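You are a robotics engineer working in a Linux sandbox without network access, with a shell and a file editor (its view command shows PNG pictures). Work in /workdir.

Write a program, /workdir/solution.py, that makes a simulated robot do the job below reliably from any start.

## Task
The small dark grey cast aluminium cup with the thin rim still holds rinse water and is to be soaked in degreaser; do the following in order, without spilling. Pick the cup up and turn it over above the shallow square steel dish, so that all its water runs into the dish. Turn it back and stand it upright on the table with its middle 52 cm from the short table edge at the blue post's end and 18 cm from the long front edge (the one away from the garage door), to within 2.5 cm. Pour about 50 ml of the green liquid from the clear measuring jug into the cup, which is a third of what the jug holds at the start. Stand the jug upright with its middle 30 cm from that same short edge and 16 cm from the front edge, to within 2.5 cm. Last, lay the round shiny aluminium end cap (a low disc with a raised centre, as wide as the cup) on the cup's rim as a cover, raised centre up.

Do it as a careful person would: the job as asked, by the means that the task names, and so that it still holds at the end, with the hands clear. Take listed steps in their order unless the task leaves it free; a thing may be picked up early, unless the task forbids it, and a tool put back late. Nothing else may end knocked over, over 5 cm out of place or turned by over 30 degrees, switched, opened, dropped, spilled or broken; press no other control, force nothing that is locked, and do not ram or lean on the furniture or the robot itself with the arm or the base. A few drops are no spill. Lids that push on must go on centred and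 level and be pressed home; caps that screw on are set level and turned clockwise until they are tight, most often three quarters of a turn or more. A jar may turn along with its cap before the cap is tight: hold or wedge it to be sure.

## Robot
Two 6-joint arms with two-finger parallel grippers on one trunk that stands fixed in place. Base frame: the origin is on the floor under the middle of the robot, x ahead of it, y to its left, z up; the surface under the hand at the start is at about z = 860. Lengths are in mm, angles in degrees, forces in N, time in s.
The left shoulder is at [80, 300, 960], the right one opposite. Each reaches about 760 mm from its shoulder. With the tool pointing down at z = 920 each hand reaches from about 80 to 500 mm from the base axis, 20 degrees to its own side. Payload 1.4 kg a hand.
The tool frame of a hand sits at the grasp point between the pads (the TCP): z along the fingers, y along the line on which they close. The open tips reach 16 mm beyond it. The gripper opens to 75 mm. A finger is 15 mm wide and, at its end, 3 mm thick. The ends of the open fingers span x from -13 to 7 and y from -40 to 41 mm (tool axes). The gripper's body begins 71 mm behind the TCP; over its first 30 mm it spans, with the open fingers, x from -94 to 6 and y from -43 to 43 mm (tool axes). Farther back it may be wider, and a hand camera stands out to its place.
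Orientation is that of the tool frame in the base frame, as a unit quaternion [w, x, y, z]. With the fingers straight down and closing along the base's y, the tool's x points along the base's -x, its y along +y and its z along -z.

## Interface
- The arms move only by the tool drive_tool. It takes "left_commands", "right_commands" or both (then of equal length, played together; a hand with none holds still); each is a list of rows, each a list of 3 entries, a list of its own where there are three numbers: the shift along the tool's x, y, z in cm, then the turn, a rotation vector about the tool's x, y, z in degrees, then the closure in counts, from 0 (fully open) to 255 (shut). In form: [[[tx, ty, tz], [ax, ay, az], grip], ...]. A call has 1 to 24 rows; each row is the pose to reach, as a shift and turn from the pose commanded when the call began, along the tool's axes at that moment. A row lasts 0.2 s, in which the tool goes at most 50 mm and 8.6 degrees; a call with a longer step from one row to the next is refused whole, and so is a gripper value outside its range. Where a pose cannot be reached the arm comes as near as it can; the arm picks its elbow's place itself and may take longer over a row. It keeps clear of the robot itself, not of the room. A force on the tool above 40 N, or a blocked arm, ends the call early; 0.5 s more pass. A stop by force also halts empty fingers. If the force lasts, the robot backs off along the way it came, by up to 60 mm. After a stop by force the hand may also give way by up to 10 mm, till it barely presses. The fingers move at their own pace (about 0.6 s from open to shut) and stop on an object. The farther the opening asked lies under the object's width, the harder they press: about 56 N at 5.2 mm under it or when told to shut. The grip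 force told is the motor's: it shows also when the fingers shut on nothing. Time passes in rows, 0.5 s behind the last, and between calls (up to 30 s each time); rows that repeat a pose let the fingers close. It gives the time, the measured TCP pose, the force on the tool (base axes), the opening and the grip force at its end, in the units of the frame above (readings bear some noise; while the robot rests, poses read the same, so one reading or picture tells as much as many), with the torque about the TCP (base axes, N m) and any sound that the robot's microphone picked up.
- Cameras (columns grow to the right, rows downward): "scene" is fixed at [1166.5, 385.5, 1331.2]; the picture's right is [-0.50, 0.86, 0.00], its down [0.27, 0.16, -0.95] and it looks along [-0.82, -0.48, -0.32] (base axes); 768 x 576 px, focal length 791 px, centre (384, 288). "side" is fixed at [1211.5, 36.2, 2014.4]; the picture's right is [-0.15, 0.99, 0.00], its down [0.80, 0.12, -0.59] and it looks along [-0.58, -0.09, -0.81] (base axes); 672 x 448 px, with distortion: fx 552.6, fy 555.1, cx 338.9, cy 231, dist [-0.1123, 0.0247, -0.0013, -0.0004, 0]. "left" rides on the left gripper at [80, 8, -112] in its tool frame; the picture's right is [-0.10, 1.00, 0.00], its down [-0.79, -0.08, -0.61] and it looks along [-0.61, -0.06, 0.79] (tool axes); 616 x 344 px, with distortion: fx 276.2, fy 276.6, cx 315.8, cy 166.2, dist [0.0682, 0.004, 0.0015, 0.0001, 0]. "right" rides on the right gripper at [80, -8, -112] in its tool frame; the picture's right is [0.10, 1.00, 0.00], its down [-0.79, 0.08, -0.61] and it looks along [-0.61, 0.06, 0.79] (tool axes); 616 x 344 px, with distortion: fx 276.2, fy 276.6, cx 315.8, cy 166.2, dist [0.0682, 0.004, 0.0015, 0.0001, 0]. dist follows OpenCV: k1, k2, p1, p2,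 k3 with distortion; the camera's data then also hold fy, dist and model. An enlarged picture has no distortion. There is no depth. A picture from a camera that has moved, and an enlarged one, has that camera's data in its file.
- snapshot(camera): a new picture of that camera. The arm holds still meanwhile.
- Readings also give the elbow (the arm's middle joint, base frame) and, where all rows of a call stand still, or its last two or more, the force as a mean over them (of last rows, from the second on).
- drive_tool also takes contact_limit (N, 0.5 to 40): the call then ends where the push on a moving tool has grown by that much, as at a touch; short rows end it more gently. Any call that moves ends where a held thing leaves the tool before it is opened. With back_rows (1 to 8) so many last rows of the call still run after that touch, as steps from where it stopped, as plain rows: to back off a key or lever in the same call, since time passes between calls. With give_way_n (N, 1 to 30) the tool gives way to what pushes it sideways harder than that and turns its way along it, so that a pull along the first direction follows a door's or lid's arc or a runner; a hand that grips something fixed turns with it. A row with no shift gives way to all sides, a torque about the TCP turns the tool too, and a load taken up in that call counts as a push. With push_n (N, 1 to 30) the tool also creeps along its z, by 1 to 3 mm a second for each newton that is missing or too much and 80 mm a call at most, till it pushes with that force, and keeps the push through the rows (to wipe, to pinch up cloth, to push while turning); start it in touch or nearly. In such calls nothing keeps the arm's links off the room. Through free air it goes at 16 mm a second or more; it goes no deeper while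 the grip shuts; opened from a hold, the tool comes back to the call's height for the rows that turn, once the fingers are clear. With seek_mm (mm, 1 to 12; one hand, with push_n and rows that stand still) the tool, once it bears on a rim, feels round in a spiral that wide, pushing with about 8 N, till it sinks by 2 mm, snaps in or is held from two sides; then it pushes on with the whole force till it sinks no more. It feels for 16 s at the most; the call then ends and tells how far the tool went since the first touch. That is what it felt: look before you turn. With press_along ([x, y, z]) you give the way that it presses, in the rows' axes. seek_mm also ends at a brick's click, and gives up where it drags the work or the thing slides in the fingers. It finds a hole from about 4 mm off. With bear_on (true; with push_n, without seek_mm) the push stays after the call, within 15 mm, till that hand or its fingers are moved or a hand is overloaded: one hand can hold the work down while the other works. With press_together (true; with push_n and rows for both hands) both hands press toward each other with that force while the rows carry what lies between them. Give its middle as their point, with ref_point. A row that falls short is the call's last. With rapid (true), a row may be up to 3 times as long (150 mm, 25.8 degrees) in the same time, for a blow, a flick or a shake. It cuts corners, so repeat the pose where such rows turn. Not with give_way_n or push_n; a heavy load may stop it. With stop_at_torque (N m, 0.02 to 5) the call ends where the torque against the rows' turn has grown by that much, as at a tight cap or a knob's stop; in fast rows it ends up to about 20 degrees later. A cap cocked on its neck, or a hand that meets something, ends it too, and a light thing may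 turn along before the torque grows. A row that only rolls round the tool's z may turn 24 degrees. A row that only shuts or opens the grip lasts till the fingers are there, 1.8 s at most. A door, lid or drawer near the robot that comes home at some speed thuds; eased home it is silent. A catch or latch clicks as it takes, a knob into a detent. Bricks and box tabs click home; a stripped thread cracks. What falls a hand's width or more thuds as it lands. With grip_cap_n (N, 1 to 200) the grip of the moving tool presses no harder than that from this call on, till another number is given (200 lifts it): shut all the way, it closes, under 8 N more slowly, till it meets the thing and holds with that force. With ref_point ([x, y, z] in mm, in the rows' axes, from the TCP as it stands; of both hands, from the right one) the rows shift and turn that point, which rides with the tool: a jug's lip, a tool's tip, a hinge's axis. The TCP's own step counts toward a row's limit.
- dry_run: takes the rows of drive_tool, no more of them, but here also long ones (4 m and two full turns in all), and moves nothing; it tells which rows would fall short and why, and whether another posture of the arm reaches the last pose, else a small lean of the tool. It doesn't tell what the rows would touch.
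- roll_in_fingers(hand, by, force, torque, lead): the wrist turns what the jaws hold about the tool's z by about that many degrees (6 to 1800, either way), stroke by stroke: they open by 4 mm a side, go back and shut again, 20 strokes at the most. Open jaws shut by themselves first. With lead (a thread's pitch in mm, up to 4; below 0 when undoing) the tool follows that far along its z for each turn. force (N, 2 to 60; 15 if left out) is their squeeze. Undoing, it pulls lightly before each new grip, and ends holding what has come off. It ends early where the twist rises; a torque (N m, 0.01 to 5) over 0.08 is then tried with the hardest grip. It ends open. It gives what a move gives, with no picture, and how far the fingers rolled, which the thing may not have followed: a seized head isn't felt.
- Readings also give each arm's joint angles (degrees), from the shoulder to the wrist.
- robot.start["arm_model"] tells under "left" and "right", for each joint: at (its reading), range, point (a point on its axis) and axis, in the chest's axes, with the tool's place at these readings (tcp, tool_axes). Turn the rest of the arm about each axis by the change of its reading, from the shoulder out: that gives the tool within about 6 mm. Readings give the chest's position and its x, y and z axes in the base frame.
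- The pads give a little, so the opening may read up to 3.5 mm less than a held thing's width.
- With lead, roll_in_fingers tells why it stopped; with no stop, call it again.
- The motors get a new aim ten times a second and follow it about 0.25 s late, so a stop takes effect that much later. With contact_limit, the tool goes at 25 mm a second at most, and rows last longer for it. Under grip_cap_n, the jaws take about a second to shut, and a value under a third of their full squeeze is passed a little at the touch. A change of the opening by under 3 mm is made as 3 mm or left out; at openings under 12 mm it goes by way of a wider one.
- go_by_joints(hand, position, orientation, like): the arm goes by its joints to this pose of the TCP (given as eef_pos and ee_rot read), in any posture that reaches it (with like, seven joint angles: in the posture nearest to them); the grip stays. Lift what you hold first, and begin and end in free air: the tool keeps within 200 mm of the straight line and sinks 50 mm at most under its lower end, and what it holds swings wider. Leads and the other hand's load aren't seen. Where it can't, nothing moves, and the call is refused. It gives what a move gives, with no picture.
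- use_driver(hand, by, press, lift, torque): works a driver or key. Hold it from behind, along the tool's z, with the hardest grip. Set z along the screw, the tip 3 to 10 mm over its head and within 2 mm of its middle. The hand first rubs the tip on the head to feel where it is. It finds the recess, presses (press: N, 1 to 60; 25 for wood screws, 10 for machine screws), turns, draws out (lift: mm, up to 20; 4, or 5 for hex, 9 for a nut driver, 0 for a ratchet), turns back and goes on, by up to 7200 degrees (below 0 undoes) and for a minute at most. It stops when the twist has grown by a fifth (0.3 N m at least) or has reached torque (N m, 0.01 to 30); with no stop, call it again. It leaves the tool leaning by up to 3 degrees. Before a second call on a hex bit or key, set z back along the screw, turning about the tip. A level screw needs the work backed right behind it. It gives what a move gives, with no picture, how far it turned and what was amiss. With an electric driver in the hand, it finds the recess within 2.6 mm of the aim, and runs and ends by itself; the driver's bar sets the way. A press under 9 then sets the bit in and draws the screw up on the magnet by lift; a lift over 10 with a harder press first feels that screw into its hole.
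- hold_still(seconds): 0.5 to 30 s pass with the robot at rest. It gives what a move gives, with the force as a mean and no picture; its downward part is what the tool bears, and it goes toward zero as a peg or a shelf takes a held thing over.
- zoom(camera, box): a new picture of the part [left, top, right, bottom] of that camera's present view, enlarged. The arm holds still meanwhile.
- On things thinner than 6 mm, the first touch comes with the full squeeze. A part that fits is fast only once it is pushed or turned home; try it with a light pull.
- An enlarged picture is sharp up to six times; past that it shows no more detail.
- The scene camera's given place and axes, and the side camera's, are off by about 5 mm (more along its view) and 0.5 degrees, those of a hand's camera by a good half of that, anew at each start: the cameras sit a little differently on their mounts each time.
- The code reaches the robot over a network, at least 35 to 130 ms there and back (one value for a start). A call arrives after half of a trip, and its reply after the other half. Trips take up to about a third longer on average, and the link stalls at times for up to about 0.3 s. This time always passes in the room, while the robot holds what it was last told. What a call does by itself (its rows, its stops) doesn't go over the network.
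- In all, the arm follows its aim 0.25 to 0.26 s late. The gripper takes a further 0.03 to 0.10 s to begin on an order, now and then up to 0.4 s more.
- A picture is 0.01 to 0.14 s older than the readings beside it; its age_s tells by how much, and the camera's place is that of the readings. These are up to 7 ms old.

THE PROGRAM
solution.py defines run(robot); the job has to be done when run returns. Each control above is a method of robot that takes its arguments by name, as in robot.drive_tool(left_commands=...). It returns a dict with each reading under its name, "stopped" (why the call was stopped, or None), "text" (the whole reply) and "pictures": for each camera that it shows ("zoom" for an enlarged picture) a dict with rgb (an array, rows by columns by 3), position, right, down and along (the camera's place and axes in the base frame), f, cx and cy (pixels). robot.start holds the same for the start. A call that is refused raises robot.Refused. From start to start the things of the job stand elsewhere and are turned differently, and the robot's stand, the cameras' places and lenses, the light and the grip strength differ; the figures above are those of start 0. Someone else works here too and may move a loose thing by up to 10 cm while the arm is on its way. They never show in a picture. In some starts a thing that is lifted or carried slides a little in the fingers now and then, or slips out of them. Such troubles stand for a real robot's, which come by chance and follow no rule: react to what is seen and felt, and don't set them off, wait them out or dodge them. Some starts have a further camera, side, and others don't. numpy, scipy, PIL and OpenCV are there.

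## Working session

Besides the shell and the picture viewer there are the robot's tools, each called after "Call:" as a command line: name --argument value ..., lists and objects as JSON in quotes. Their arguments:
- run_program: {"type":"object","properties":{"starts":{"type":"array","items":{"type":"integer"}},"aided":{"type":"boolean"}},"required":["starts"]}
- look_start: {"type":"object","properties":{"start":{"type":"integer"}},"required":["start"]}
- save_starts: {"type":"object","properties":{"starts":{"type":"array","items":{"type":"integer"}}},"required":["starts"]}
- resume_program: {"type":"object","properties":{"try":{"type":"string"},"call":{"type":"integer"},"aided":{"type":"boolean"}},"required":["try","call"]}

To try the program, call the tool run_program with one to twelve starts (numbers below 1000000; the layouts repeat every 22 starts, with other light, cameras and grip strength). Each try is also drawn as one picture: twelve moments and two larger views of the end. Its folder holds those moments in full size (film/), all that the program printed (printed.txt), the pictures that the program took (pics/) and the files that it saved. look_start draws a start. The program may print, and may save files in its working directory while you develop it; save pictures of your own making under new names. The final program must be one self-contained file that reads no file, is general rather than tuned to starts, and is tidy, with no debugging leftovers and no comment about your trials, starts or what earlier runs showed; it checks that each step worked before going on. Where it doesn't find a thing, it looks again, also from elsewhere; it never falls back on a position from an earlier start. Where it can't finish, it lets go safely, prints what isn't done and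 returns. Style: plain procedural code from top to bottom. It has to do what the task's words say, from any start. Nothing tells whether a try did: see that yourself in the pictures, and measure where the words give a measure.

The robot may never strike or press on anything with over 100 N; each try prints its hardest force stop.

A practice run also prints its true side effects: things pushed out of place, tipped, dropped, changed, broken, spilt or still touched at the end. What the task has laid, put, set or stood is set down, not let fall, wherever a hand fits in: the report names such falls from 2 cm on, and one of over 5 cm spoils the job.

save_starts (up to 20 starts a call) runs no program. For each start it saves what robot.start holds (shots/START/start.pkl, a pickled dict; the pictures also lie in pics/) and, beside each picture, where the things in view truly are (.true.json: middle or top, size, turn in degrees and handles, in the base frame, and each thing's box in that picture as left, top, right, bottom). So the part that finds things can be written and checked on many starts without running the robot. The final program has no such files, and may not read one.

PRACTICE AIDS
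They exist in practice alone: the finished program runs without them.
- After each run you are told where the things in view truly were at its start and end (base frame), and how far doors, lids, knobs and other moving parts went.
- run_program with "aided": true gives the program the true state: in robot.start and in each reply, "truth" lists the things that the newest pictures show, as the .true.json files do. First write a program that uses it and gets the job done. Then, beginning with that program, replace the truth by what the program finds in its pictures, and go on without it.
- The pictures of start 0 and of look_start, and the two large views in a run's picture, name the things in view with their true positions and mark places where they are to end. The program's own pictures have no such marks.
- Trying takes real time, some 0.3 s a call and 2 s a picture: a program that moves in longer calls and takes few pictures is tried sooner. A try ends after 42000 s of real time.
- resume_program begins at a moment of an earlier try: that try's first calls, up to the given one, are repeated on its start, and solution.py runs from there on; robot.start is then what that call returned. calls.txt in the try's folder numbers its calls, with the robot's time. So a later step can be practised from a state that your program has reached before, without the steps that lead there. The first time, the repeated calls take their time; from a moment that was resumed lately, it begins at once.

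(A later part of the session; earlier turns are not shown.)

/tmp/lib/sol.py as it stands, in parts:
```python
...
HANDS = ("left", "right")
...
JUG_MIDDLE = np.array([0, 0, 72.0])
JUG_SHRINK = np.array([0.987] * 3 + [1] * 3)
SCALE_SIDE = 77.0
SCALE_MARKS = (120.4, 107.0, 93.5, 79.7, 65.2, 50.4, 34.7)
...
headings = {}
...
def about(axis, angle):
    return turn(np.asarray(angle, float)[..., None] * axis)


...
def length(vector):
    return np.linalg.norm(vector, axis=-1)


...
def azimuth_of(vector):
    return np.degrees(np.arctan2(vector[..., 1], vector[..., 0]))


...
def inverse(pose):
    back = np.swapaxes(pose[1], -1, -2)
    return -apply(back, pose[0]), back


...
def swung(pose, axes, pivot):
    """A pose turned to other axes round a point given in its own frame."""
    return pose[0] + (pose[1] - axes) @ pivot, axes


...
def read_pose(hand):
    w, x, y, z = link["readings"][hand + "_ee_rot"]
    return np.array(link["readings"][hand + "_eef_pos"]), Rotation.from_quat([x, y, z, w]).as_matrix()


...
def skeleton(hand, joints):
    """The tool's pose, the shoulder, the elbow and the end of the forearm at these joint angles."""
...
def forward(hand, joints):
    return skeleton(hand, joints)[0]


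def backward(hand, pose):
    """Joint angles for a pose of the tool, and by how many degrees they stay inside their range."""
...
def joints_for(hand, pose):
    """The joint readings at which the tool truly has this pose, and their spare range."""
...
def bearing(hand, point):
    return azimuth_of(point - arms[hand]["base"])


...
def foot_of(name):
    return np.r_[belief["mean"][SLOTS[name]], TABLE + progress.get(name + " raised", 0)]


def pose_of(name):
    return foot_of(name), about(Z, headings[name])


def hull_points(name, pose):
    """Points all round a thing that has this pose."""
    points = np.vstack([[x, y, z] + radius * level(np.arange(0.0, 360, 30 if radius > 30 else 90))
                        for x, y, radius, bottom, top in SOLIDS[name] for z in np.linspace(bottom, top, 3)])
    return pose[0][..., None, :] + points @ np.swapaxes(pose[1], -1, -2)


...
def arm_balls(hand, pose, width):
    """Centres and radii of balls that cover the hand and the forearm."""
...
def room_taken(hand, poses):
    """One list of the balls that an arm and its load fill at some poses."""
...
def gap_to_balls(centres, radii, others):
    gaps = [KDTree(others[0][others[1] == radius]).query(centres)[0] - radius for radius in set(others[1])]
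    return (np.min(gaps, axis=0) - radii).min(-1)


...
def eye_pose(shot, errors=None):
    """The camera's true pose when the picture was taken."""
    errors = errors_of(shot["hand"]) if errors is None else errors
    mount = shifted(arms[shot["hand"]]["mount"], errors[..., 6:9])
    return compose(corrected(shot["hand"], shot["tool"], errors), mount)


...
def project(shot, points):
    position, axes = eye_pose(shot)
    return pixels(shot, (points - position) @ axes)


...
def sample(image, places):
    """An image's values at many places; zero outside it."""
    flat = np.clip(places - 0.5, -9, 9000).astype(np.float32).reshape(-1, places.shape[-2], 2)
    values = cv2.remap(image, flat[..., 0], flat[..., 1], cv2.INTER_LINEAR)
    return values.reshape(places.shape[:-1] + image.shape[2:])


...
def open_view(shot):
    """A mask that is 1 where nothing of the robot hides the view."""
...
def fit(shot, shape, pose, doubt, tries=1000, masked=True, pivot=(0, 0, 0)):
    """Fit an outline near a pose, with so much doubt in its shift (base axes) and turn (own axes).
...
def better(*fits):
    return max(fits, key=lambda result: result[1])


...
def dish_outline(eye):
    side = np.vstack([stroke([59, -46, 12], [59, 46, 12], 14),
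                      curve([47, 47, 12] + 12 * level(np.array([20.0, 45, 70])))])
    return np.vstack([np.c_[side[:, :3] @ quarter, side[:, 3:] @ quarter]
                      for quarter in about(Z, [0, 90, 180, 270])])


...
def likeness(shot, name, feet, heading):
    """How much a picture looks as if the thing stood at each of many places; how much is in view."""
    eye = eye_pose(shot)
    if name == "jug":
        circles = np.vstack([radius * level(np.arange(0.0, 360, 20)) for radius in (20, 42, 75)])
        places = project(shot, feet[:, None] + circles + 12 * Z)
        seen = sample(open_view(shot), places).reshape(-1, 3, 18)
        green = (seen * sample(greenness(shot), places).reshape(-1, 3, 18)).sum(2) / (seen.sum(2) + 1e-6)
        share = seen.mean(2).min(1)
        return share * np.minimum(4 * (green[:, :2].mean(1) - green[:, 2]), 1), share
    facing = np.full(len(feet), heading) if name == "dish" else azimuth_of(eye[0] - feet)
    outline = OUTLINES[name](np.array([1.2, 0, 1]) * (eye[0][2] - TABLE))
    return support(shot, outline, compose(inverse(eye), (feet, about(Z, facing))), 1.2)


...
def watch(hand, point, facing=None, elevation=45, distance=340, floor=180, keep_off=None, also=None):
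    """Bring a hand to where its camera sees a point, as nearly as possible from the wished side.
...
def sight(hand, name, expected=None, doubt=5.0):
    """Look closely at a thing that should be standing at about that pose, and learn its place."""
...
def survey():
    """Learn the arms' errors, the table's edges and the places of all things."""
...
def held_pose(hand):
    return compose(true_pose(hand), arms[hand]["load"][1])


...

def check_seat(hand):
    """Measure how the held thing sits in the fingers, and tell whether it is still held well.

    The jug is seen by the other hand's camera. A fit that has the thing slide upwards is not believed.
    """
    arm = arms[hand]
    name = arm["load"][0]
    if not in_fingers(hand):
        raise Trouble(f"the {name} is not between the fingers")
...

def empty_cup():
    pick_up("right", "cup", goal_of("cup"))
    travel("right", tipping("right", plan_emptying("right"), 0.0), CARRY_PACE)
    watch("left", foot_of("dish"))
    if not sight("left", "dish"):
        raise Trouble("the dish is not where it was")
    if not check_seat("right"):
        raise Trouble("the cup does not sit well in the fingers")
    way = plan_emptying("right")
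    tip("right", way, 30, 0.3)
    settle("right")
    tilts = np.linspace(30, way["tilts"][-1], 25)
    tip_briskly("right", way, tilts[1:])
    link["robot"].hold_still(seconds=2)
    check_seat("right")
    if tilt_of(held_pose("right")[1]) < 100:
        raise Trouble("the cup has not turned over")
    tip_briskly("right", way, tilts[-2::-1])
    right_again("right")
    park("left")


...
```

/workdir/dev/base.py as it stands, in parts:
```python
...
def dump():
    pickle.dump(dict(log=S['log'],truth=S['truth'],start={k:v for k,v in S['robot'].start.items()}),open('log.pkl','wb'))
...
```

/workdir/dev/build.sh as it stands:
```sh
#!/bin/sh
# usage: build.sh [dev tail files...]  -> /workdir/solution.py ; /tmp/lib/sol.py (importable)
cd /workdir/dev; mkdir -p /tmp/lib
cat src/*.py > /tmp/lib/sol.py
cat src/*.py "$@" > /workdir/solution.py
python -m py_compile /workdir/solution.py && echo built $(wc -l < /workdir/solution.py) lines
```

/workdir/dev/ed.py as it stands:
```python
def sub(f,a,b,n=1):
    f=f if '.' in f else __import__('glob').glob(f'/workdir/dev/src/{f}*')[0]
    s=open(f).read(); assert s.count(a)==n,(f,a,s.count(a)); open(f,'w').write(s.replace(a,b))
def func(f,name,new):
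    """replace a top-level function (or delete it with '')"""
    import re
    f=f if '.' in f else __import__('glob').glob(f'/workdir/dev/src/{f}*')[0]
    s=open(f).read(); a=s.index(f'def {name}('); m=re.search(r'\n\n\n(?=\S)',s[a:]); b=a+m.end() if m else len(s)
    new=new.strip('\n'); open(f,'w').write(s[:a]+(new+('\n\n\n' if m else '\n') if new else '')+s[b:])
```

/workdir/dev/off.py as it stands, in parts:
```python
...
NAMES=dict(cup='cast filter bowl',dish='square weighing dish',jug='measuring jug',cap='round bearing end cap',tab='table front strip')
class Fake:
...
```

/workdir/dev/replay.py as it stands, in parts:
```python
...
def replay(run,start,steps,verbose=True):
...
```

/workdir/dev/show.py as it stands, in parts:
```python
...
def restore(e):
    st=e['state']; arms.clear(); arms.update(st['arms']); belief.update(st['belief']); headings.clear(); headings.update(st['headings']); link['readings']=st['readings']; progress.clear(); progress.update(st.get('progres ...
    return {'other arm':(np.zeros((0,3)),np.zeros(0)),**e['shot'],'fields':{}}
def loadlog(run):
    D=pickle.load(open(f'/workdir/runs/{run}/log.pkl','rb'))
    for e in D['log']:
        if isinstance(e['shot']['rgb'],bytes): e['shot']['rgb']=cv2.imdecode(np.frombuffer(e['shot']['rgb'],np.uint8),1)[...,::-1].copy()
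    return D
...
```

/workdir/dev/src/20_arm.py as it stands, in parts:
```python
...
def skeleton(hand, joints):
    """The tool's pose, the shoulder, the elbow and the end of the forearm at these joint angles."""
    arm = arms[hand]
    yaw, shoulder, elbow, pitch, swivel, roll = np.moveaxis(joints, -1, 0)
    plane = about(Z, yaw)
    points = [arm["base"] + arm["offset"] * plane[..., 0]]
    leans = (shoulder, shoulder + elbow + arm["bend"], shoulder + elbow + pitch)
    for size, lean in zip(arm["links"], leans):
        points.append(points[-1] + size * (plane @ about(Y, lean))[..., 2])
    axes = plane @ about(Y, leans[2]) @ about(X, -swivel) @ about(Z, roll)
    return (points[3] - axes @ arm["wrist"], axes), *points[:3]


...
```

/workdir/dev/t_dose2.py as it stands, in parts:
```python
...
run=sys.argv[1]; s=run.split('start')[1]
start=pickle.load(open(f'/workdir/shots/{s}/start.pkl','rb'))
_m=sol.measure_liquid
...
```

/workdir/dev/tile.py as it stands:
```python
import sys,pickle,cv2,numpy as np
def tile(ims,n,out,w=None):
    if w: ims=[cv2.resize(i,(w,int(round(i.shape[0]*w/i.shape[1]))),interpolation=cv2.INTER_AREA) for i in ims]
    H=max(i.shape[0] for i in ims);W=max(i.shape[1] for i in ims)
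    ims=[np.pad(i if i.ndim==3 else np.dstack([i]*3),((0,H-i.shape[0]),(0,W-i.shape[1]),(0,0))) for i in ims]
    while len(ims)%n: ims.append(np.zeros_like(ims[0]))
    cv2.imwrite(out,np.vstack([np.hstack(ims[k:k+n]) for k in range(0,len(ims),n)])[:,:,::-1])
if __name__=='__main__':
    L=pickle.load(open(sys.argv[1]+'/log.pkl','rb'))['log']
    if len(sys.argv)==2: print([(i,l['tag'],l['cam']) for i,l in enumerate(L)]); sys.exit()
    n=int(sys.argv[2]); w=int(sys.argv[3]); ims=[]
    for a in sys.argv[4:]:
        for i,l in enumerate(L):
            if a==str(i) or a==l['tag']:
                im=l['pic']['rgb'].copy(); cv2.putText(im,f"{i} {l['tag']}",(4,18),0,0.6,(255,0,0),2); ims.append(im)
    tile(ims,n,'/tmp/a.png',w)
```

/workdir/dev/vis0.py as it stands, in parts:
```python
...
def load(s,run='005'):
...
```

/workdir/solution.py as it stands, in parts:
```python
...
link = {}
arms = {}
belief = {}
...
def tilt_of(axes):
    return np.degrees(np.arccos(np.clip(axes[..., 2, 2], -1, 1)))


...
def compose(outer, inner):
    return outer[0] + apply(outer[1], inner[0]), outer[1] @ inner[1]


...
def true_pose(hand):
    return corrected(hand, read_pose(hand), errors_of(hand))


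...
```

```bash
cd /workdir/dev; grep -h "seat\|MEAS\|brisk\|Troub" /tmp/r151.txt /tmp/r154.txt /tmp/r148.txt | cut -c1-150; python - <<'E'
from off import *
import glob
for p in sorted(glob.glob('/workdir/runs/03*/log.pkl')+glob.glob('/workdir/runs/029*/log.pkl')):
    L=pickle.load(open(p,'rb'))['log']; ys=[]; last=None
    for e in L:
        l=e['state']['arms']['left']['load']
        if l:
            g=inverse(l[1])[0]
            if last is None or length(g-last)>1e-6: ys.append(g[1])
            last=g
    print(p.split('/')[-2],np.round(ys,0).astype(int).tolist())
E
```

```text
151  seat True grip at [-103.09    7.92   71.91] turn in jug axes [0. 0. 0.] spout-cup [ 51.62 352.78 171.29]
151  seat True grip at [-101.69    3.86   78.88] turn in jug axes [-0.93  0.65 -0.87] spout-cup [-38.7  -22.15 151.91]
151  seat True grip at [-99.38   6.16  74.55] turn in jug axes [-1.66  0.28 -0.26] spout-cup [-14.73  -8.12 131.88]
151  seat True grip at [-105.04    3.32   80.11] turn in jug axes [ 0.   -0.02 -0.68] spout-cup [-8.29 -6.63 89.42]
151  seat True grip at [-102.05    7.38   80.18] turn in jug axes [0. 0. 0.] spout-cup [-9.89 -5.44 79.28]
151  seat True grip at [-100.5     8.59   80.55] turn in jug axes [-0.06 -0.99  0.72] spout-cup [-10.51  -3.71  74.65]
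151  seat True grip at [-100.63    4.84   77.65] turn in jug axes [-0.49 -2.11 -0.36] spout-cup [-7.36 -1.58 75.51]
151 brisk 75.1963768115942 31.777128499179803
151 MEASURED 40.63964256683756
151  seat True grip at [-92.65   1.63  80.07] turn in jug axes [0. 0. 0.] spout-cup [-40.4  -34.26 161.95]
151  seat False grip at [-92.65   1.63  80.07] turn in jug axes [0. 0. 0.] spout-cup [-14.28  -9.69 127.64]
Trouble: the jug does not sit well in the fingers.
Trouble: the dish is not where it was.
148  seat True grip at [-91.63  -1.25  69.34] turn in jug axes [1.05 1.28 1.28] spout-cup [-19.5  388.56 171.88]
148  seat True grip at [-92.01   0.38  71.25] turn in jug axes [0.32 0.68 0.65] spout-cup [-34.22 -27.24 160.43]
148  seat True grip at [-94.61  -0.47  69.76] turn in jug axes [-0.66  0.5   1.31] spout-cup [-14.03  -4.89 126.82]
148  seat True grip at [-98.43   8.34  73.87] turn in jug axes [-0.84 -0.67  7.83] spout-cup [-13.13   2.62  94.38]
148  seat True grip at [-92.35  -0.6   70.06] turn in jug axes [-1.62 -0.11 -0.18] spout-cup [ -4.54 -16.87  77.53]
148  seat True grip at [-91.94  -3.1   68.84] turn in jug axes [-0.57 -0.58 -1.04] spout-cup [-7.84 -8.15 76.45]
148  seat True grip at [-93.65   9.01  71.3 ] turn in jug axes [-1.17 -1.68  5.59] spout-cup [-14.72  -1.43  79.21]
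148 brisk 75.1963768115942 34.398041319529995
148 MEASURED 40.63964256683756
148  seat True grip at [-94.42   1.85  68.22] turn in jug axes [-1.   -0.77  2.57] spout-cup [-40.28 -18.01 165.79]
148  seat True grip at [-90.03   2.34  67.7 ] turn in jug axes [-1.59 -0.82  1.84] spout-cup [-15.05 -13.77 131.52]
148  seat True grip at [-92.82  10.82  68.62] turn in jug axes [-1.79 -0.44  8.17] spout-cup [-12.81   2.01  92.72]
148  seat True grip at [-99.09  14.15  71.43] turn in jug axes [0. 0. 0.] spout-cup [-12.15   1.38  65.26]
148  seat True grip at [-98.37  15.5   68.55] turn in jug axes [-1.24 -0.13  1.75] spout-cup [-11.15   0.76  73.25]
148  seat True grip at [-97.01  12.33  67.29] turn in jug axes [-1.29 -0.2   1.05] spout-cup [-8.62 -4.96 78.03]
148 brisk 73.77851752434866 34.398041319529995
148 MEASURED 52.95468576890955
029_start10 [-6, 4, 6, 5, 7, 8, 6, 8]
029_start12 [-6, -5, -7, -3, -6, -4, -5, 4]
029_start15 [-4, 11, 6, 5, -5, -1, -7, -4, -7, -7, -7, 2]
029_start16 [-5, -5, -3, -2, -4, 0, -1, 5]
029_start3 [-6, 3, 4, 4, 4, 3, 5, 2]
029_start9 [-4, -5, 8, 9, 10, 9, 8, 16, -4, 11, 14]
030_start24 [-6, 5, 4, 3, 2, 6, 6, 4]
030_start26 [-5, 4, 4, 4, 4, 3, 4, 6]
030_start27 [-6, -4, -5, -3, -3, -2, -4, 3]
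030_start30 [-5, -5, -3, -6, -2, -3, -1, 5]
030_start33 [-5, 2, -4, -2, -4, -4, 7, 6]
030_start35 [-7, 6, 6, 4, 7, 8, 8, 7]
030_start38 [-7, -2, -8, -6, -6, -3, -5, -6, -8, -7, -3, -4, 1]
030_start39 [-6, -1, -2, 0, -5, 8, 9, 12, -6, 6, 6, 7, 3, 4, 8, 6]
030_start40 [-6, -6, -4, -3, -2, -4, -3, -5]
030_start41 [-7, 3, 2, 3, 6, 5, 4, 3]
030_start42 [-6, -6, -5, -4, -4, -4, -3, 8]
030_start9 [-6, 9, 9, 8, 8, 10, 11, 10]
032_start28 [-6, -3, -8, -6, -4, -3, -5, 6]
032_start31 [-6, 7, 2, 3, 5, 4, 6, 9]
032_start53 [-6, 4, 4, 4, 5, 6, 6, 4]
032_start9 [-6, 6, 5, 3, 2, 3, 3, 8]
034_start101 [-7, -5, 8, 9, 8, 11, 9, 12]
039_start124 [-7, -8, 0, 5, -4, -3, -3, -4, 3]
039_start125 [-6, -1, -4, 5, -1, -1, -1, -1, 4, 11, -6, 7, -4, -3, 8, -2, 4, -1, 0]
039_start128 [-6, 10, 6, 3, 1, 9, 5, 10, 7]
039_start129 []
```

```bash
cd /workdir/dev; cmp ../solution.py keep/solution_043.py && echo same; ls /tmp/lib /tmp/rec_* 2>&1; ./build.sh; cat > j_spin.py <<'E'
from off import *
import glob
A=[]
for p in sorted(glob.glob('/workdir/runs/03*/log.pkl')+glob.glob('/workdir/runs/029*/log.pkl')):
    L=pickle.load(open(p,'rb'))['log']; out=[]
    for e,n in zip(L,L[1:]):
        st=e['state']
        if not (st['arms']['left']['load'] and 'check_seat' in e['tag'] and e['box'] and n['state']['arms']['left']['load']): continue
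        T=st['truth'].get(NAMES['jug'])
        if not T or 'handles' not in T: continue
        arms.clear(); arms.update(st['arms']); belief.update(st['belief']); link['readings']=st['readings']
        seat=n['state']['arms']['left']['load'][1]
        pose=compose(true_pose('left'),seat); v=pose[1].T@(np.array(T['handles'][0])-T['centre'])
        err=np.degrees(np.arctan2(v[1],-v[0])); y=inverse(seat)[0][1]
        out.append(f'{y:.0f}/{err:.0f}'); A.append((y,err,tilt_of(pose[1])))
    print(p.split('/')[-2],*out)
A=np.array(A); print(np.polyfit(A[:,0],A[:,1],1))
yt=A[:,0]-A[:,1]*np.pi/180*95
for lo,hi in((-1,10),(10,70)):
    m=(A[:,2]>lo)&(A[:,2]<hi); print('true y',yt[m].mean(),yt[m].std(),'spin err',A[m,1].mean(),A[m,1].std())
E
python j_spin.py
```

```text
same
/tmp/rec_033_start100.pkl
/tmp/rec_033_start102.pkl
/tmp/rec_033_start103.pkl
/tmp/rec_033_start104.pkl
/tmp/rec_033_start105.pkl
/tmp/rec_033_start106.pkl
/tmp/rec_033_start107.pkl
/tmp/rec_033_start108.pkl
/tmp/rec_033_start109.pkl
/tmp/rec_033_start110.pkl
/tmp/rec_033_start111.pkl
/tmp/rec_035_start112.pkl
/tmp/rec_035_start113.pkl
/tmp/rec_035_start114.pkl
/tmp/rec_035_start115.pkl
/tmp/rec_035_start116.pkl
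/tmp/rec_035_start117.pkl
/tmp/rec_035_start118.pkl
/tmp/rec_035_start119.pkl
/tmp/rec_035_start120.pkl
/tmp/rec_035_start121.pkl
/tmp/rec_035_start122.pkl
/tmp/rec_035_start123.pkl
/tmp/rec_043_start148.pkl

/tmp/lib:
sol.py
built 1734 lines
029_start10 4/0 6/1 5/-1 7/-1 8/0 6/-1 8/1
029_start12 -5/-4 -7/-4 -3/-3 -6/-5 -4/-4 -5/-4 4/1
029_start15 11/10 6/7 5/10 -1/1 -7/1 -4/3 -7/1 -7/1 -7/1 2/-0
029_start16 -5/-3 -3/-4 -2/-6 -4/-6 0/-4 -1/-6 5/-0
029_start3 3/-0 4/0 4/0 4/-0 3/0 5/-0 2/-1
029_start9 -5/-9 8/-0 9/0 10/1 9/2 8/1 16/-0 11/0 14/1
030_start24 5/1 4/1 3/0 2/-0 6/2 6/0 4/-0
030_start26 4/-0 4/1 4/1 4/1 3/0 4/0 6/0
030_start27 -4/-2 -5/-4 -3/-4 -3/-4 -2/-4 -4/-5 3/0
030_start30 -5/-7 -3/-2 -6/-4 -2/-2 -3/-3 -1/-2 5/0
030_start33 2/1 -4/-3 -2/-4 -4/-5 -4/-4 7/1 6/-0
030_start35 6/0 6/-0 4/-0 7/1 8/1 8/1 7/1
030_start38 -2/-0 -8/-5 -6/-5 -6/-5 -3/-4 -5/-5 -6/-4 -8/-6 -7/-5 -3/-3 -4/-4 1/-0
030_start39 -1/-7 -2/-6 0/-8 8/1 9/0 12/0 6/1 6/4 7/4 3/1 4/2 8/3 6/0
030_start40 -6/-8 -4/-4 -3/-4 -2/-5 -4/-6 -3/-6 -5/-5
030_start41 3/0 2/1 3/-0 6/3 5/1 4/2 3/-0
030_start42 -6/-9 -5/-5 -4/-4 -4/-5 -4/-5 -3/-4 8/-1
030_start9 9/-1 9/1 8/-0 8/0 10/1 11/1 10/-0
032_start28 -3/-5 -8/-5 -6/-5 -4/-5 -3/-4 -5/-6 6/-1
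032_start31 7/-0 2/1 3/1 5/3 4/0 6/3 9/1
032_start53 4/0 4/1 4/-0 5/1 6/0 6/1 4/-1
032_start9 6/-0 5/3 3/1 2/0 3/0 3/1 8/0
034_start101 -5/-8 8/-1 9/-1 8/-0 11/1 9/-0 12/-1
039_start124 -8/-7 0/-1 5/1 -4/-5 -3/-5 -3/-5 -4/-4 3/0
039_start125 -1/-5 -4/-5 5/2 -1/-1 -1/-0 -1/-1 -1/-1 4/-0 11/-1 7/1 -4/0 -3/-0 8/6 -2/-0 4/4 -1/-0 0/-0
039_start128 10/0 6/1 3/-0 1/-1 9/5 5/1 10/4 7/1
039_start129
[ 0.4  -1.86]
true y 4.357560357936536 4.703086430917026 spin err -1.0101839743904504 3.3302247353639136
true y 3.2550013589984874 3.539545258584969 spin err -1.1256610313004471 2.9480503668676463
```

```bash
cd /workdir/dev; cat j_seat.py; cat > t_w155.py <<'E'
from replay import *
run=sys.argv[1]; s=run.split('start')[1]
start=pickle.load(open(f'/workdir/shots/{s}/start.pkl','rb'))
_t=sol.travel
class Stop(Exception): pass
def t(h,g,*a):
    if h=='left' and arms['right']['load']:
        pickle.dump(dict(arms=arms,belief=belief,headings=headings,progress=progress,readings=link['readings'],start=start),open(f'/tmp/w{s}.pkl','wb'))
        _t(h,g,*a)
        for k in HANDS:
            j=backward(k,read_pose(k)); sk=skeleton(k,j[0]); print(s,k,'tcp',sk[0][0],'z',sk[0][1][:,2],'shoulder',sk[1],'elbow',sk[2],'end',sk[3],'joints',j, 'cam',compose(sk[0],arms[k]['mount'])[0])
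        raise Stop
    return _t(h,g,*a)
sol.travel=t
try: replay(run,start,lambda:(survey(),empty_cup()),verbose=False)
except Stop: pass
E
for s in 155 157; do timeout 560 python t_w155.py 043_start$s & done; wait; sed -n 58,72p ../runs/043_start155/calls.txt
```

```text
from show import *
for run in sys.argv[1:]:
    L=loadlog(run)['log']; print(run)
    for i,e in enumerate(L):
        if e['box'] is None or not any(f[0]=='jug_outline' for f in e.get('fits',[])): continue
        k=restore(e); T=e['state']['truth'][NAMES['jug']]
        if T['tilt']>10: continue
        o=[]
        for f in e['fits']:
            p=compose(eye_pose(k),f[1]); c=p[0]+p[1]@[-15,0,72.5]
            o.append(f"{(c-T['centre']).round()} yaw {wrapped(azimuth_of(p[1][:,0])-T['yaw']-180):.0f} q {f[2]:.2f} v {f[3]:.2f}")
        ld=arms['left']['load']; 
        if ld: p=held_pose('left'); o.append(f"| prior {(p[0]+p[1]@[-15,0,72.5]-T['centre']).round()} yaw {wrapped(azimuth_of(p[1][:,0])-T['yaw']-180):.0f}")
        print(' ',i,k['hand'][0],T['centre'],T['yaw'],*o)
157 left tcp [ 287.89    5.33 1134.52] z [ 0.35 -0.39 -0.85] shoulder [ 71.87 283.9  959.9 ] elbow [ 106.27  237.23 1217.44] end [ 228.84   70.96 1362.2 ] joints (array([-53.6 ,  12.69,  56.05,  79.77,   2.98,  -0.06]), np.float64(8.227534176613403)) cam [ 213.92  108.46 1188.49]
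157 right tcp [ 451.99 -156.64  919.77] z [ 0.52 -0.59 -0.62] shoulder [  76.54 -288.75  959.9 ] elbow [ 175.17 -221.65 1195.35] end [ 376.88  -84.42 1131.09] joints (array([ 34.23,  26.87,  91.66,  52.68, -50.81,  75.44]), np.float64(35.3175431685016)) cam [351.99 -63.34 927.98]
155 left tcp [ 335.7    58.79 1056.94] z [ 0.18 -0.69 -0.7 ] shoulder [ 78.79 292.78 960.  ] elbow [  74.22  294.52 1223.9 ] end [ 309.94  204.77 1229.76] joints (array([-20.85,  -1.06, 103.5 ,  46.7 , -35.66, -57.97]), np.float64(41.30348253391222)) cam [ 239.49  109.48 1141.71]
155 right tcp [ 444.29 -114.47  916.97] z [ 0.68 -0.46 -0.58] shoulder [  75.35 -287.16  960.  ] elbow [ 153.1  -221.21 1203.51] end [ 334.    -67.75 1118.  ] joints (array([ 40.31,  22.72, 100.87,  35.56, -51.86,  61.22]), np.float64(36.13964013184594)) cam [324.33 -48.78 916.75]
58 85.4 s drive_tool
59 89.6 s drive_tool
60 89.7 s snapshot
61 89.9 s zoom
62 95.4 s drive_tool
63 95.5 s snapshot
64 95.7 s zoom
65 95.9 s snapshot
66 96.0 s zoom
67 99.6 s drive_tool
68 99.7 s snapshot
69 101.9 s drive_tool
70 102.0 s snapshot
71 104.8 s drive_tool
72 105.0 s snapshot
```

```bash
cd /workdir/dev; cat > t_dish.py <<'E'
from off import *
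import glob,copy
S=[]
for s in (155,157):
    D=pickle.load(open(f'/tmp/w{s}.pkl','rb')); S.append((str(s),D,D['start'],''))
seen=set()
for p in sorted(glob.glob('/workdir/runs/03*/log.pkl')+glob.glob('/workdir/runs/029*/log.pkl')):
    n=int(p.split('start')[1].split('/')[0])%22
    if n in seen: continue
    seen.add(n)
    D=pickle.load(open(p,'rb'))
    for e in D['log']:
        if e['state']['arms']['right']['load'] and e['shot'].get('hand')=='left' and 'fits' in e:
            S.append((p.split('/')[-2],e['state'],D['start'],'q %.2f seen %.2f'%e['fits'][0][2:])); break
got=[]
sol.travel=lambda h,g,*a: got.append(g)
for name,st,start,note in S:
    arms.clear(); arms.update(st['arms']); belief.update(st['belief']); headings.clear(); headings.update(st['headings']); link.update(readings=st['readings'],robot=Fake(start))
    out=[]
    c,r=room_taken('right',true_pose('right'))
    for swing,more in ((0,None),(0,40),(-20,40),(-40,40),(25,40)):
        try: watch('left',foot_of('dish'),bearing('left',foot_of('dish'))+swing,keep_off=None if more is None else (c,r+more))
        except Trouble: out.append('none'); continue
        g=got[-1]; j=joints_for('left',g)
        shot={**start['pictures']['left'],'hand':'left','tool':forward('left',j[0]),'opening':75,'other arm':arm_balls('right',true_pose('right'),61),'fields':{},'screens':[hull_points('cup',held_pose('right'))]}
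        pts=foot_of('dish')+dish_outline(None)[:,:3]@pose_of('dish')[1].T
        v=sample(open_view(shot),project(shot,pts)).mean(); e=eye_pose(shot)[0]
        out.append(f"[az {azimuth_of(foot_of('dish')-e):.0f} d {length(foot_of('dish')-e):.0f} gap {gap_to_balls(*arm_balls('left',g,75),(c,r)):.0f} v {v:.2f}]")
    print(name,note,*out,flush=True)
E
timeout 560 python t_dish.py
```

```text
155  [az -48 d 443 gap 37 v 0.45] [az -48 d 513 gap 91 v 0.44] [az -68 d 513 gap 100 v 0.60] [az -88 d 513 gap 124 v 0.65] [az -23 d 593 gap 105 v 0.43]
157  [az -51 d 508 gap 66 v 0.46] [az -51 d 508 gap 86 v 0.45] [az -71 d 508 gap 91 v 0.47] [az -91 d 508 gap 94 v 0.66] [az -26 d 588 gap 90 v 0.66]
029_start10 q 0.66 seen 0.49 [az -52 d 507 gap 57 v 0.49] [az -52 d 506 gap 85 v 0.53] [az -71 d 507 gap 87 v 0.45] [az -91 d 507 gap 101 v 0.67] [az -27 d 587 gap 86 v 0.57]
029_start12 q 0.68 seen 0.43 [az -42 d 504 gap 55 v 0.47] [az -41 d 584 gap 97 v 0.48] [az -61 d 504 gap 85 v 0.49] [az -81 d 504 gap 118 v 0.76] [az -27 d 584 gap 91 v 0.53]
029_start15 q 0.66 seen 0.43 [az -56 d 506 gap 51 v 0.46] [az -56 d 506 gap 84 v 0.46] [az -75 d 506 gap 83 v 0.47] [az -95 d 506 gap 99 v 0.63] [az -41 d 586 gap 91 v 0.63]
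029_start16 q 0.60 seen 0.53 [az -50 d 510 gap 46 v 0.52] [az -50 d 590 gap 122 v 0.53] [az -69 d 590 gap 124 v 0.35] [az -89 d 510 gap 91 v 0.50] [az -35 d 590 gap 87 v 0.68]
029_start3 q 0.60 seen 0.35 [az -51 d 512 gap 57 v 0.33] [az -51 d 512 gap 84 v 0.34] [az -71 d 512 gap 83 v 0.45] [az -91 d 512 gap 85 v 0.66] [az -26 d 592 gap 83 v 0.67]
029_start9 q 0.74 seen 0.63 [az -74 d 509 gap 53 v 0.49] [az -54 d 588 gap 108 v 0.54] [az -74 d 589 gap 127 v 0.49] [az -94 d 510 gap 84 v 0.56] [az -49 d 589 gap 88 v 0.63]
030_start24 q 0.57 seen 0.59 [az -52 d 507 gap 65 v 0.54] [az -53 d 507 gap 86 v 0.53] [az -72 d 507 gap 83 v 0.58] [az -92 d 507 gap 109 v 0.68] [az -27 d 587 gap 94 v 0.57]
030_start26 q 0.58 seen 0.51 [az -53 d 510 gap 52 v 0.48] [az -51 d 590 gap 90 v 0.47] [az -71 d 510 gap 83 v 0.42] [az -91 d 510 gap 96 v 0.65] [az -38 d 590 gap 93 v 0.56]
030_start27 q 0.55 seen 0.49 [az -49 d 500 gap 65 v 0.49] [az -50 d 500 gap 85 v 0.51] [az -68 d 500 gap 83 v 0.39] [az -88 d 500 gap 86 v 0.66] [az -25 d 580 gap 82 v 0.65]
030_start30 q 0.63 seen 0.49 [az -50 d 511 gap 45 v 0.53] [az -50 d 591 gap 117 v 0.53] [az -69 d 591 gap 124 v 0.28] [az -89 d 511 gap 90 v 0.71] [az -25 d 591 gap 85 v 0.63]
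030_start33 q 0.69 seen 0.44 [az -57 d 505 gap 59 v 0.46] [az -57 d 585 gap 116 v 0.46] [az -86 d 505 gap 83 v 0.40] [az -96 d 504 gap 87 v 0.63] [az -52 d 585 gap 107 v 0.50]
030_start35 q 0.61 seen 0.44 [az -49 d 505 gap 63 v 0.47] [az -49 d 506 gap 86 v 0.49] [az -69 d 505 gap 87 v 0.43] [az -89 d 505 gap 90 v 0.67] [az -24 d 585 gap 97 v 0.67]
030_start39 q 0.58 seen 0.43 [az -56 d 512 gap 60 v 0.45] [az -56 d 592 gap 122 v 0.45] [az -86 d 512 gap 87 v 0.49] [az -96 d 512 gap 97 v 0.63] [az -41 d 592 gap 84 v 0.66]
030_start40 q 0.65 seen 0.50 [az -52 d 510 gap 59 v 0.51] [az -53 d 510 gap 86 v 0.51] [az -72 d 510 gap 84 v 0.43] [az -92 d 510 gap 87 v 0.62] [az -28 d 590 gap 87 v 0.59]
030_start41 q 0.64 seen 0.51 [az -52 d 504 gap 48 v 0.53] [az -52 d 505 gap 91 v 0.46] [az -71 d 504 gap 83 v 0.40] [az -92 d 504 gap 97 v 0.71] [az -37 d 584 gap 90 v 0.63]
030_start42 q 0.67 seen 0.54 [az -53 d 510 gap 59 v 0.51] [az -53 d 510 gap 86 v 0.51] [az -73 d 510 gap 84 v 0.41] [az -93 d 510 gap 104 v 0.72] [az -38 d 590 gap 94 v 0.57]
032_start28 q 0.61 seen 0.54 [az -45 d 510 gap 40 v 0.53] [az -45 d 511 gap 83 v 0.53] [az -65 d 510 gap 86 v 0.50] [az -85 d 510 gap 96 v 0.66] [az -30 d 590 gap 96 v 0.56]
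039_start124 q 0.68 seen 0.37 [az -45 d 508 gap 60 v 0.35] [az -46 d 508 gap 83 v 0.35] [az -65 d 508 gap 84 v 0.48] [az -85 d 508 gap 87 v 0.67] [az -20 d 588 gap 84 v 0.68]
```

```bash
cd /workdir/dev; python - <<'E'
from ed import *
sub('50','''    if name == "jug":
        start = swung(chosen[0], better(firm, slid)[0][1], JUG_MIDDLE)
        chosen = better(chosen, fit(close, outline, start, doubt / 2, 2000, pivot=JUG_MIDDLE))
''','''    if name == "jug":
        start = handle_at(true_pose(hand), swung(chosen[0], better(firm, slid)[0][1], JUG_MIDDLE))
        chosen = fit(close, outline, start, doubt / [2, 2, 2, 2, 2, 3], 2000, pivot=JUG_MIDDLE)
''')
sub('50','''def check_seat(hand):''','''def handle_at(tool, pose):
    """The jug's pose, spun round its axis till its handle is in the fingers: pictures show spin poorly."""
    return pose[0], pose[1] @ about(Z, azimuth_of(compose(inverse(pose), tool)[0]) - GRIP_SIDE)


def check_seat(hand):''')
sub('10','SCALE_SIDE = 77.0','GRIP_SIDE = 177.5\nSCALE_SIDE = 77.0')
sub('70','''def empty_cup():''','''def dish_in_place():
    """Whether the left camera, from one side or the other, sees the dish under the held cup."""
    centres, radii = room_taken("right", true_pose("right"))
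    for facing in bearing("left", foot_of("dish")) + np.array([-40, 25]):
        with suppress(Trouble):
            watch("left", foot_of("dish"), facing, keep_off=(centres, radii + 40))
            if sight("left", "dish"):
                return True
    return False


def empty_cup():''')
sub('70','''    watch("left", foot_of("dish"))
    if not sight("left", "dish"):
''','''    if not dish_in_place():
''')
E
cat src/*.py > /tmp/lib/sol.py; mkdir -p /tmp/old; cp keep/solution_043.py /tmp/old/sol.py
cat > j_chain.py <<'E'
import sys
which=sys.argv[1]
if which=='old': sys.path.insert(0,'/tmp/old'); import sol
from show import *
import glob,copy
A=[]
for p in sorted(glob.glob('/workdir/runs/03*/log.pkl')+glob.glob('/workdir/runs/029*/log.pkl')):
    run=p.split('/')[-2]; L=loadlog(run)['log']; chain=None; out=[]
    for w,e in zip(L,L[1:]):
        st=e['state']
        if not st['arms']['left']['load']: chain=None; continue
        if not ('check_seat' in e['tag'] and e['box']): continue
        T=st['truth'].get(NAMES['jug'])
        if not T or 'handles' not in T: continue
        wide=restore(w); close=restore(copy.deepcopy(e))
        if chain: arms['left'].update(chain)
        sol.look=lambda h: wide; sol.enlarge=lambda *a: close
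        ok=check_seat('left'); chain={k:arms['left'][k] for k in('load','firm seat')}
        pose=held_pose('left'); v=pose[1].T@(np.array(T['handles'][0])-T['centre'])
        spin=np.degrees(np.arctan2(v[1],-v[0])); tilt=np.degrees(np.arctan2(v[2],-v[0]))-5.5
        A.append((run,ok,tilt_of(pose[1]),T['tilt'],spin,tilt,*inverse(chain['load'][1])[0]))
        out.append(f"{'' if ok else 'X'}{tilt_of(pose[1]):.0f}:{spin:.0f}/{tilt:.1f}")
    print(run,*out,flush=True)
    pickle.dump(A,open(f'/tmp/chain_{which}.pkl','wb'))
E
export OMP_NUM_THREADS=1 OPENBLAS_NUM_THREADS=1; for w in old new; do python j_chain.py $w > /tmp/chain_$w.txt 2>&1 & done; wait; cat /tmp/chain_old.txt /tmp/chain_new.txt
```

```text
029_start10 1:0/0.1 3:-2/-0.7 33:-1/0.4 49:-1/-0.4 57:5/0.7 57:6/0.9 2:1/-0.6 2:0/0.6
029_start12 2:-4/0.5 3:-4/-0.1 35:2/-0.8 50:-5/-0.3 58:0/-0.3 59:3/-0.1 1:1/0.7 1:1/-0.3
029_start15 1:0/0.0 1:0/-0.4 1:0/-0.1 4:1/-0.1 1:1/0.2 1:-0/-0.7 34:-1/-0.6 49:0/0.6 57:1/0.8 58:0/0.5 1:-0/0.1 1:0/1.1
029_start16 2:1/0.0 0:0/0.1 36:-3/-0.8 49:-1/0.2 59:-0/0.2 58:3/0.2 2:0/-0.7 1:0/-0.2
029_start3 2:-0/-0.3 1:0/-0.2 35:1/-0.2 50:-0/0.0 58:0/-0.9 58:0/-0.9 0:-1/0.0 2:1/-1.0
029_start9 0:-0/0.9 1:1/-0.9 35:4/-0.3 50:-0/-0.8 58:1/0.2 58:0/-0.6 1:-0/1.0 0:-0/0.9 1:-1/0.2 1:1/-0.2 1:-0/-0.1
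030_start24 2:1/-0.0 1:1/-0.9 34:0/-0.2 47:6/2.6 61:2/-0.5 57:0/0.5 2:-0/1.3 0:-1/0.5
030_start26 2:-0/0.0 1:-1/-0.0 34:1/-0.1 50:1/-0.5 58:0/-0.7 57:0/-0.6 1:0/-0.2 0:0/0.7
030_start27 2:1/0.5 1:-4/0.3 35:-1/-0.2 51:4/-0.6 57:-4/0.7 58:-4/0.6 1:0/-0.3 1:1/-1.1
030_start30 4:-8/-3.4 3:-2/-0.5 35:-3/-0.7 50:-0/-0.4 58:-1/-0.6 58:0/-0.3 2:0/1.4 1:1/0.2
030_start33 2:1/-1.3 1:0/0.2 34:1/0.2 49:3/-0.4 58:1/-0.1 58:1/-0.2 1:-0/-0.1 1:-1/0.6
030_start35 2:-10/-0.0 2:-4/0.4 35:-0/-0.1 48:4/0.6 56:-6/0.4 58:-5/0.2 2:1/-0.5 0:1/-0.8
030_start38 1:-0/0.9 1:1/-0.9 36:-5/-1.2 49:-5/-0.5 57:1/0.6 57:1/0.9 1:0/-0.1 34:-1/-0.4 49:-6/-0.7 57:-3/0.1 58:-4/0.3 2:-0/-0.6 0:1/-0.3
030_start39 2:-0/-0.1 X1:0/-0.9 X1:0/0.3 X1:1/-0.5 1:1/-0.6 X1:0/0.2 X3:0/-0.2 X2:0/0.0 0:1/0.6 2:0/-0.4 36:1/-0.6 50:6/-1.4 58:2/-0.3 58:5/0.4 3:0/-0.7 1:-0/-0.2
030_start40 2:-8/-1.1 4:-5/0.2 35:-4/-0.2 50:-5/-0.2 59:2/-1.7 58:3/-0.8 1:1/-1.3 1:-0/0.7
030_start41 1:0/1.4 1:1/-0.3 35:0/-0.2 49:-4/0.1 57:3/-0.4 59:5/-0.6 2:-1/1.0 2:0/0.3
030_start42 2:-13/-0.4 1:-4/-0.1 36:1/-0.8 51:3/-0.4 59:1/-0.2 58:1/0.1 2:-1/0.6 0:-1/0.3
030_start9 1:-0/-0.3 1:1/0.5 35:-0/0.0 50:0/-0.5 58:1/0.3 58:1/0.6 4:-0/-0.2 1:-1/0.1
032_start28 1:-0/-0.3 2:1/-0.2 35:1/-0.1 50:-0/-0.8 58:0/0.1 59:0/-0.1 2:0/-1.1 2:1/-0.8
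032_start31 2:-0/-0.6 1:0/-0.2 35:-1/-0.1 51:3/-1.0 57:0/0.5 59:3/-0.4 1:-0/0.6 1:-0/1.0
032_start53 1:-0/0.7 1:1/-0.3 35:-0/-0.3 50:5/0.2 58:0/-0.2 58:1/-0.5 2:-1/0.6 1:-1/-1.0
032_start9 1:-0/1.3 1:1/-0.1 35:-1/0.0 49:0/0.1 58:0/0.6 58:1/0.7 2:0/0.1 0:0/0.2
034_start101 2:-12/-0.3 3:-0/-1.4 34:1/0.7 51:6/-0.6 58:6/0.1 58:7/0.5 2:3/-0.0 1:1/-0.4
039_start124 2:-8/-0.5 0:-1/0.8 37:-3/-1.3 49:-4/0.3 57:-5/0.5 58:-5/0.5 58:-4/0.5 2:1/-0.2 1:-1/-0.0
039_start125 1:-12/-0.6 2:-11/-0.1 X35:-3/0.2 50:4/0.5 58:-1/0.1 58:-1/-0.5 58:-2/-0.8 X1:-1/0.3 3:-1/-0.3 1:-0/-1.1 0:1/0.6 0:0/-0.7 34:-1/-0.2 50:6/0.6 58:-0/0.0 58:4/-0.5 58:1/-0.3 1:-0/0.6 0:0/0.6
039_start128 0:0/0.6 1:1/-0.2 36:-0/-0.3 49:-1/0.1 59:5/-1.2 58:3/-0.3 59:6/-1.4 1:1/-0.4 0:0/0.4
039_start129
029_start10 1:0/0.1 2:1/-0.0 32:-1/0.4 49:-3/-0.5 57:-2/0.6 58:-1/0.5 2:1/-0.7 1:-0/-0.5
029_start12 2:1/0.5 3:3/-0.1 35:2/-0.9 50:3/-0.5 58:1/-0.3 59:3/-0.1 1:1/-0.2 1:1/0.9
029_start15 1:0/0.0 1:6/-0.5 1:0/-0.1 4:1/-0.8 1:5/0.6 1:6/-0.5 34:5/-0.5 49:3/1.0 56:5/1.1 58:3/0.6 1:-0/0.1 1:0/1.1
029_start16 2:1/0.1 0:1/-0.3 35:-1/0.3 49:-1/-0.1 59:-1/0.0 57:-4/0.4 2:0/-0.7 2:0/-1.4
029_start3 2:-0/-0.3 1:0/-0.2 34:-0/0.3 50:-0/-0.0 58:0/-0.9 58:0/-0.9 1:0/1.5 3:1/0.1
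029_start9 0:-0/0.9 1:1/-0.9 35:1/-0.6 50:0/-0.8 59:1/-1.0 59:0/-1.9 1:-0/1.0 0:-0/0.9 2:-1/-1.0 2:1/-0.6 1:-0/-0.2
030_start24 2:1/0.0 1:1/-0.9 35:0/-0.6 47:-0/2.3 61:3/-0.5 58:-0/0.1 2:-0/1.3 2:-1/-1.0
030_start26 2:-0/0.0 0:0/-0.8 34:1/0.0 50:1/-0.3 57:1/0.0 57:0/-0.6 1:0/-0.2 1:0/0.7
030_start27 2:4/-0.2 1:2/0.1 36:0/-0.9 51:-0/-0.7 57:-0/0.4 59:1/0.1 2:1/-0.5 1:1/-1.1
030_start30 4:0/-2.8 4:2/-0.8 35:2/-0.6 50:2/-0.5 58:1/-0.2 58:1/-0.4 2:0/1.4 1:0/0.1
030_start33 2:1/-1.0 1:1/0.3 34:1/0.2 49:-0/-0.7 58:1/-0.1 59:1/-0.4 1:-0/-0.1 1:-1/0.5
030_start35 2:-0/0.4 2:-1/-0.0 34:-0/0.5 48:-0/0.9 57:-1/0.3 58:1/0.0 2:1/-0.5 0:1/-0.8
030_start38 1:4/0.3 2:3/-1.1 36:0/-1.0 49:2/-0.1 58:0/-0.0 58:0/0.3 1:1/0.1 35:0/-1.2 50:2/-1.0 58:1/-0.2 58:2/0.0 2:1/-0.3 0:1/-0.3
030_start39 2:-4/0.2 X1:-2/-0.9 X2:-5/0.8 X1:-7/-0.7 1:1/-0.1 X1:-1/0.1 X3:-5/0.2 X2:-5/0.0 0:1/0.5 2:4/-0.4 36:1/-0.5 49:1/-1.0 58:2/-0.3 58:3/0.4 3:0/1.3 1:-0/-0.2
030_start40 2:-0/-0.8 4:1/0.0 35:0/-0.2 50:0/-0.2 59:-1/-1.8 58:-1/-1.1 1:1/-1.3 1:-0/0.6
030_start41 1:2/1.0 1:1/-0.2 35:0/-0.3 51:1/-1.4 57:-0/-0.1 59:1/-0.7 2:-0/1.0 2:0/0.3
030_start42 2:-1/-0.4 1:1/-0.4 36:1/-0.8 51:-0/-0.7 59:1/-0.2 58:1/0.3 2:-1/0.5 0:-1/0.3
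030_start9 1:-1/-0.2 3:-2/1.0 35:-1/-0.3 50:0/-0.5 57:-2/0.5 58:-1/0.6 4:-0/-0.2 1:-1/0.0
032_start28 1:-0/-0.3 2:1/-0.2 35:1/-0.2 50:-0/-0.8 58:0/0.0 58:1/0.9 2:0/-1.1 2:0/-0.8
032_start31 2:-0/-0.8 1:0/-0.2 35:1/-0.4 51:3/-0.9 58:0/0.5 59:3/-0.4 1:-0/0.5 1:-1/0.7
032_start53 1:-0/0.7 2:3/-0.4 35:-0/-0.3 50:1/0.1 58:1/-0.2 58:1/-0.5 2:-0/1.7 1:-1/-1.1
032_start9 1:-0/1.1 1:3/-0.2 35:0/0.0 49:5/0.2 58:3/0.1 59:3/-0.5 3:-0/-0.7 0:-1/0.1
034_start101 2:0/-0.3 2:-1/-0.8 33:-1/1.3 51:-2/-0.4 57:-4/0.8 58:-2/0.7 2:-5/0.0 1:-5/0.2
039_start124 2:0/-0.7 1:1/0.1 37:1/-1.0 49:0/0.1 58:0/-0.3 59:-0/0.1 58:1/-0.1 2:1/-0.2 1:-1/-0.0
039_start125 2:-0/-0.7 2:0/0.1 35:2/-0.2 50:3/1.2 58:1/0.3 58:1/-0.3 58:1/-0.3 X1:-1/0.1 3:-1/-0.2 1:-1/-1.3 0:0/0.4 0:5/-0.6 34:2/-0.1 51:4/0.3 58:6/-0.1 58:4/-0.3 58:4/-0.0 2:1/-1.2 1:1/0.0
039_start128 0:0/1.1 1:1/-0.1 35:1/0.1 50:0/-0.8 59:4/-1.2 58:1/-0.5 59:0/-1.6 1:0/0.5 0:0/0.4
039_start129
```

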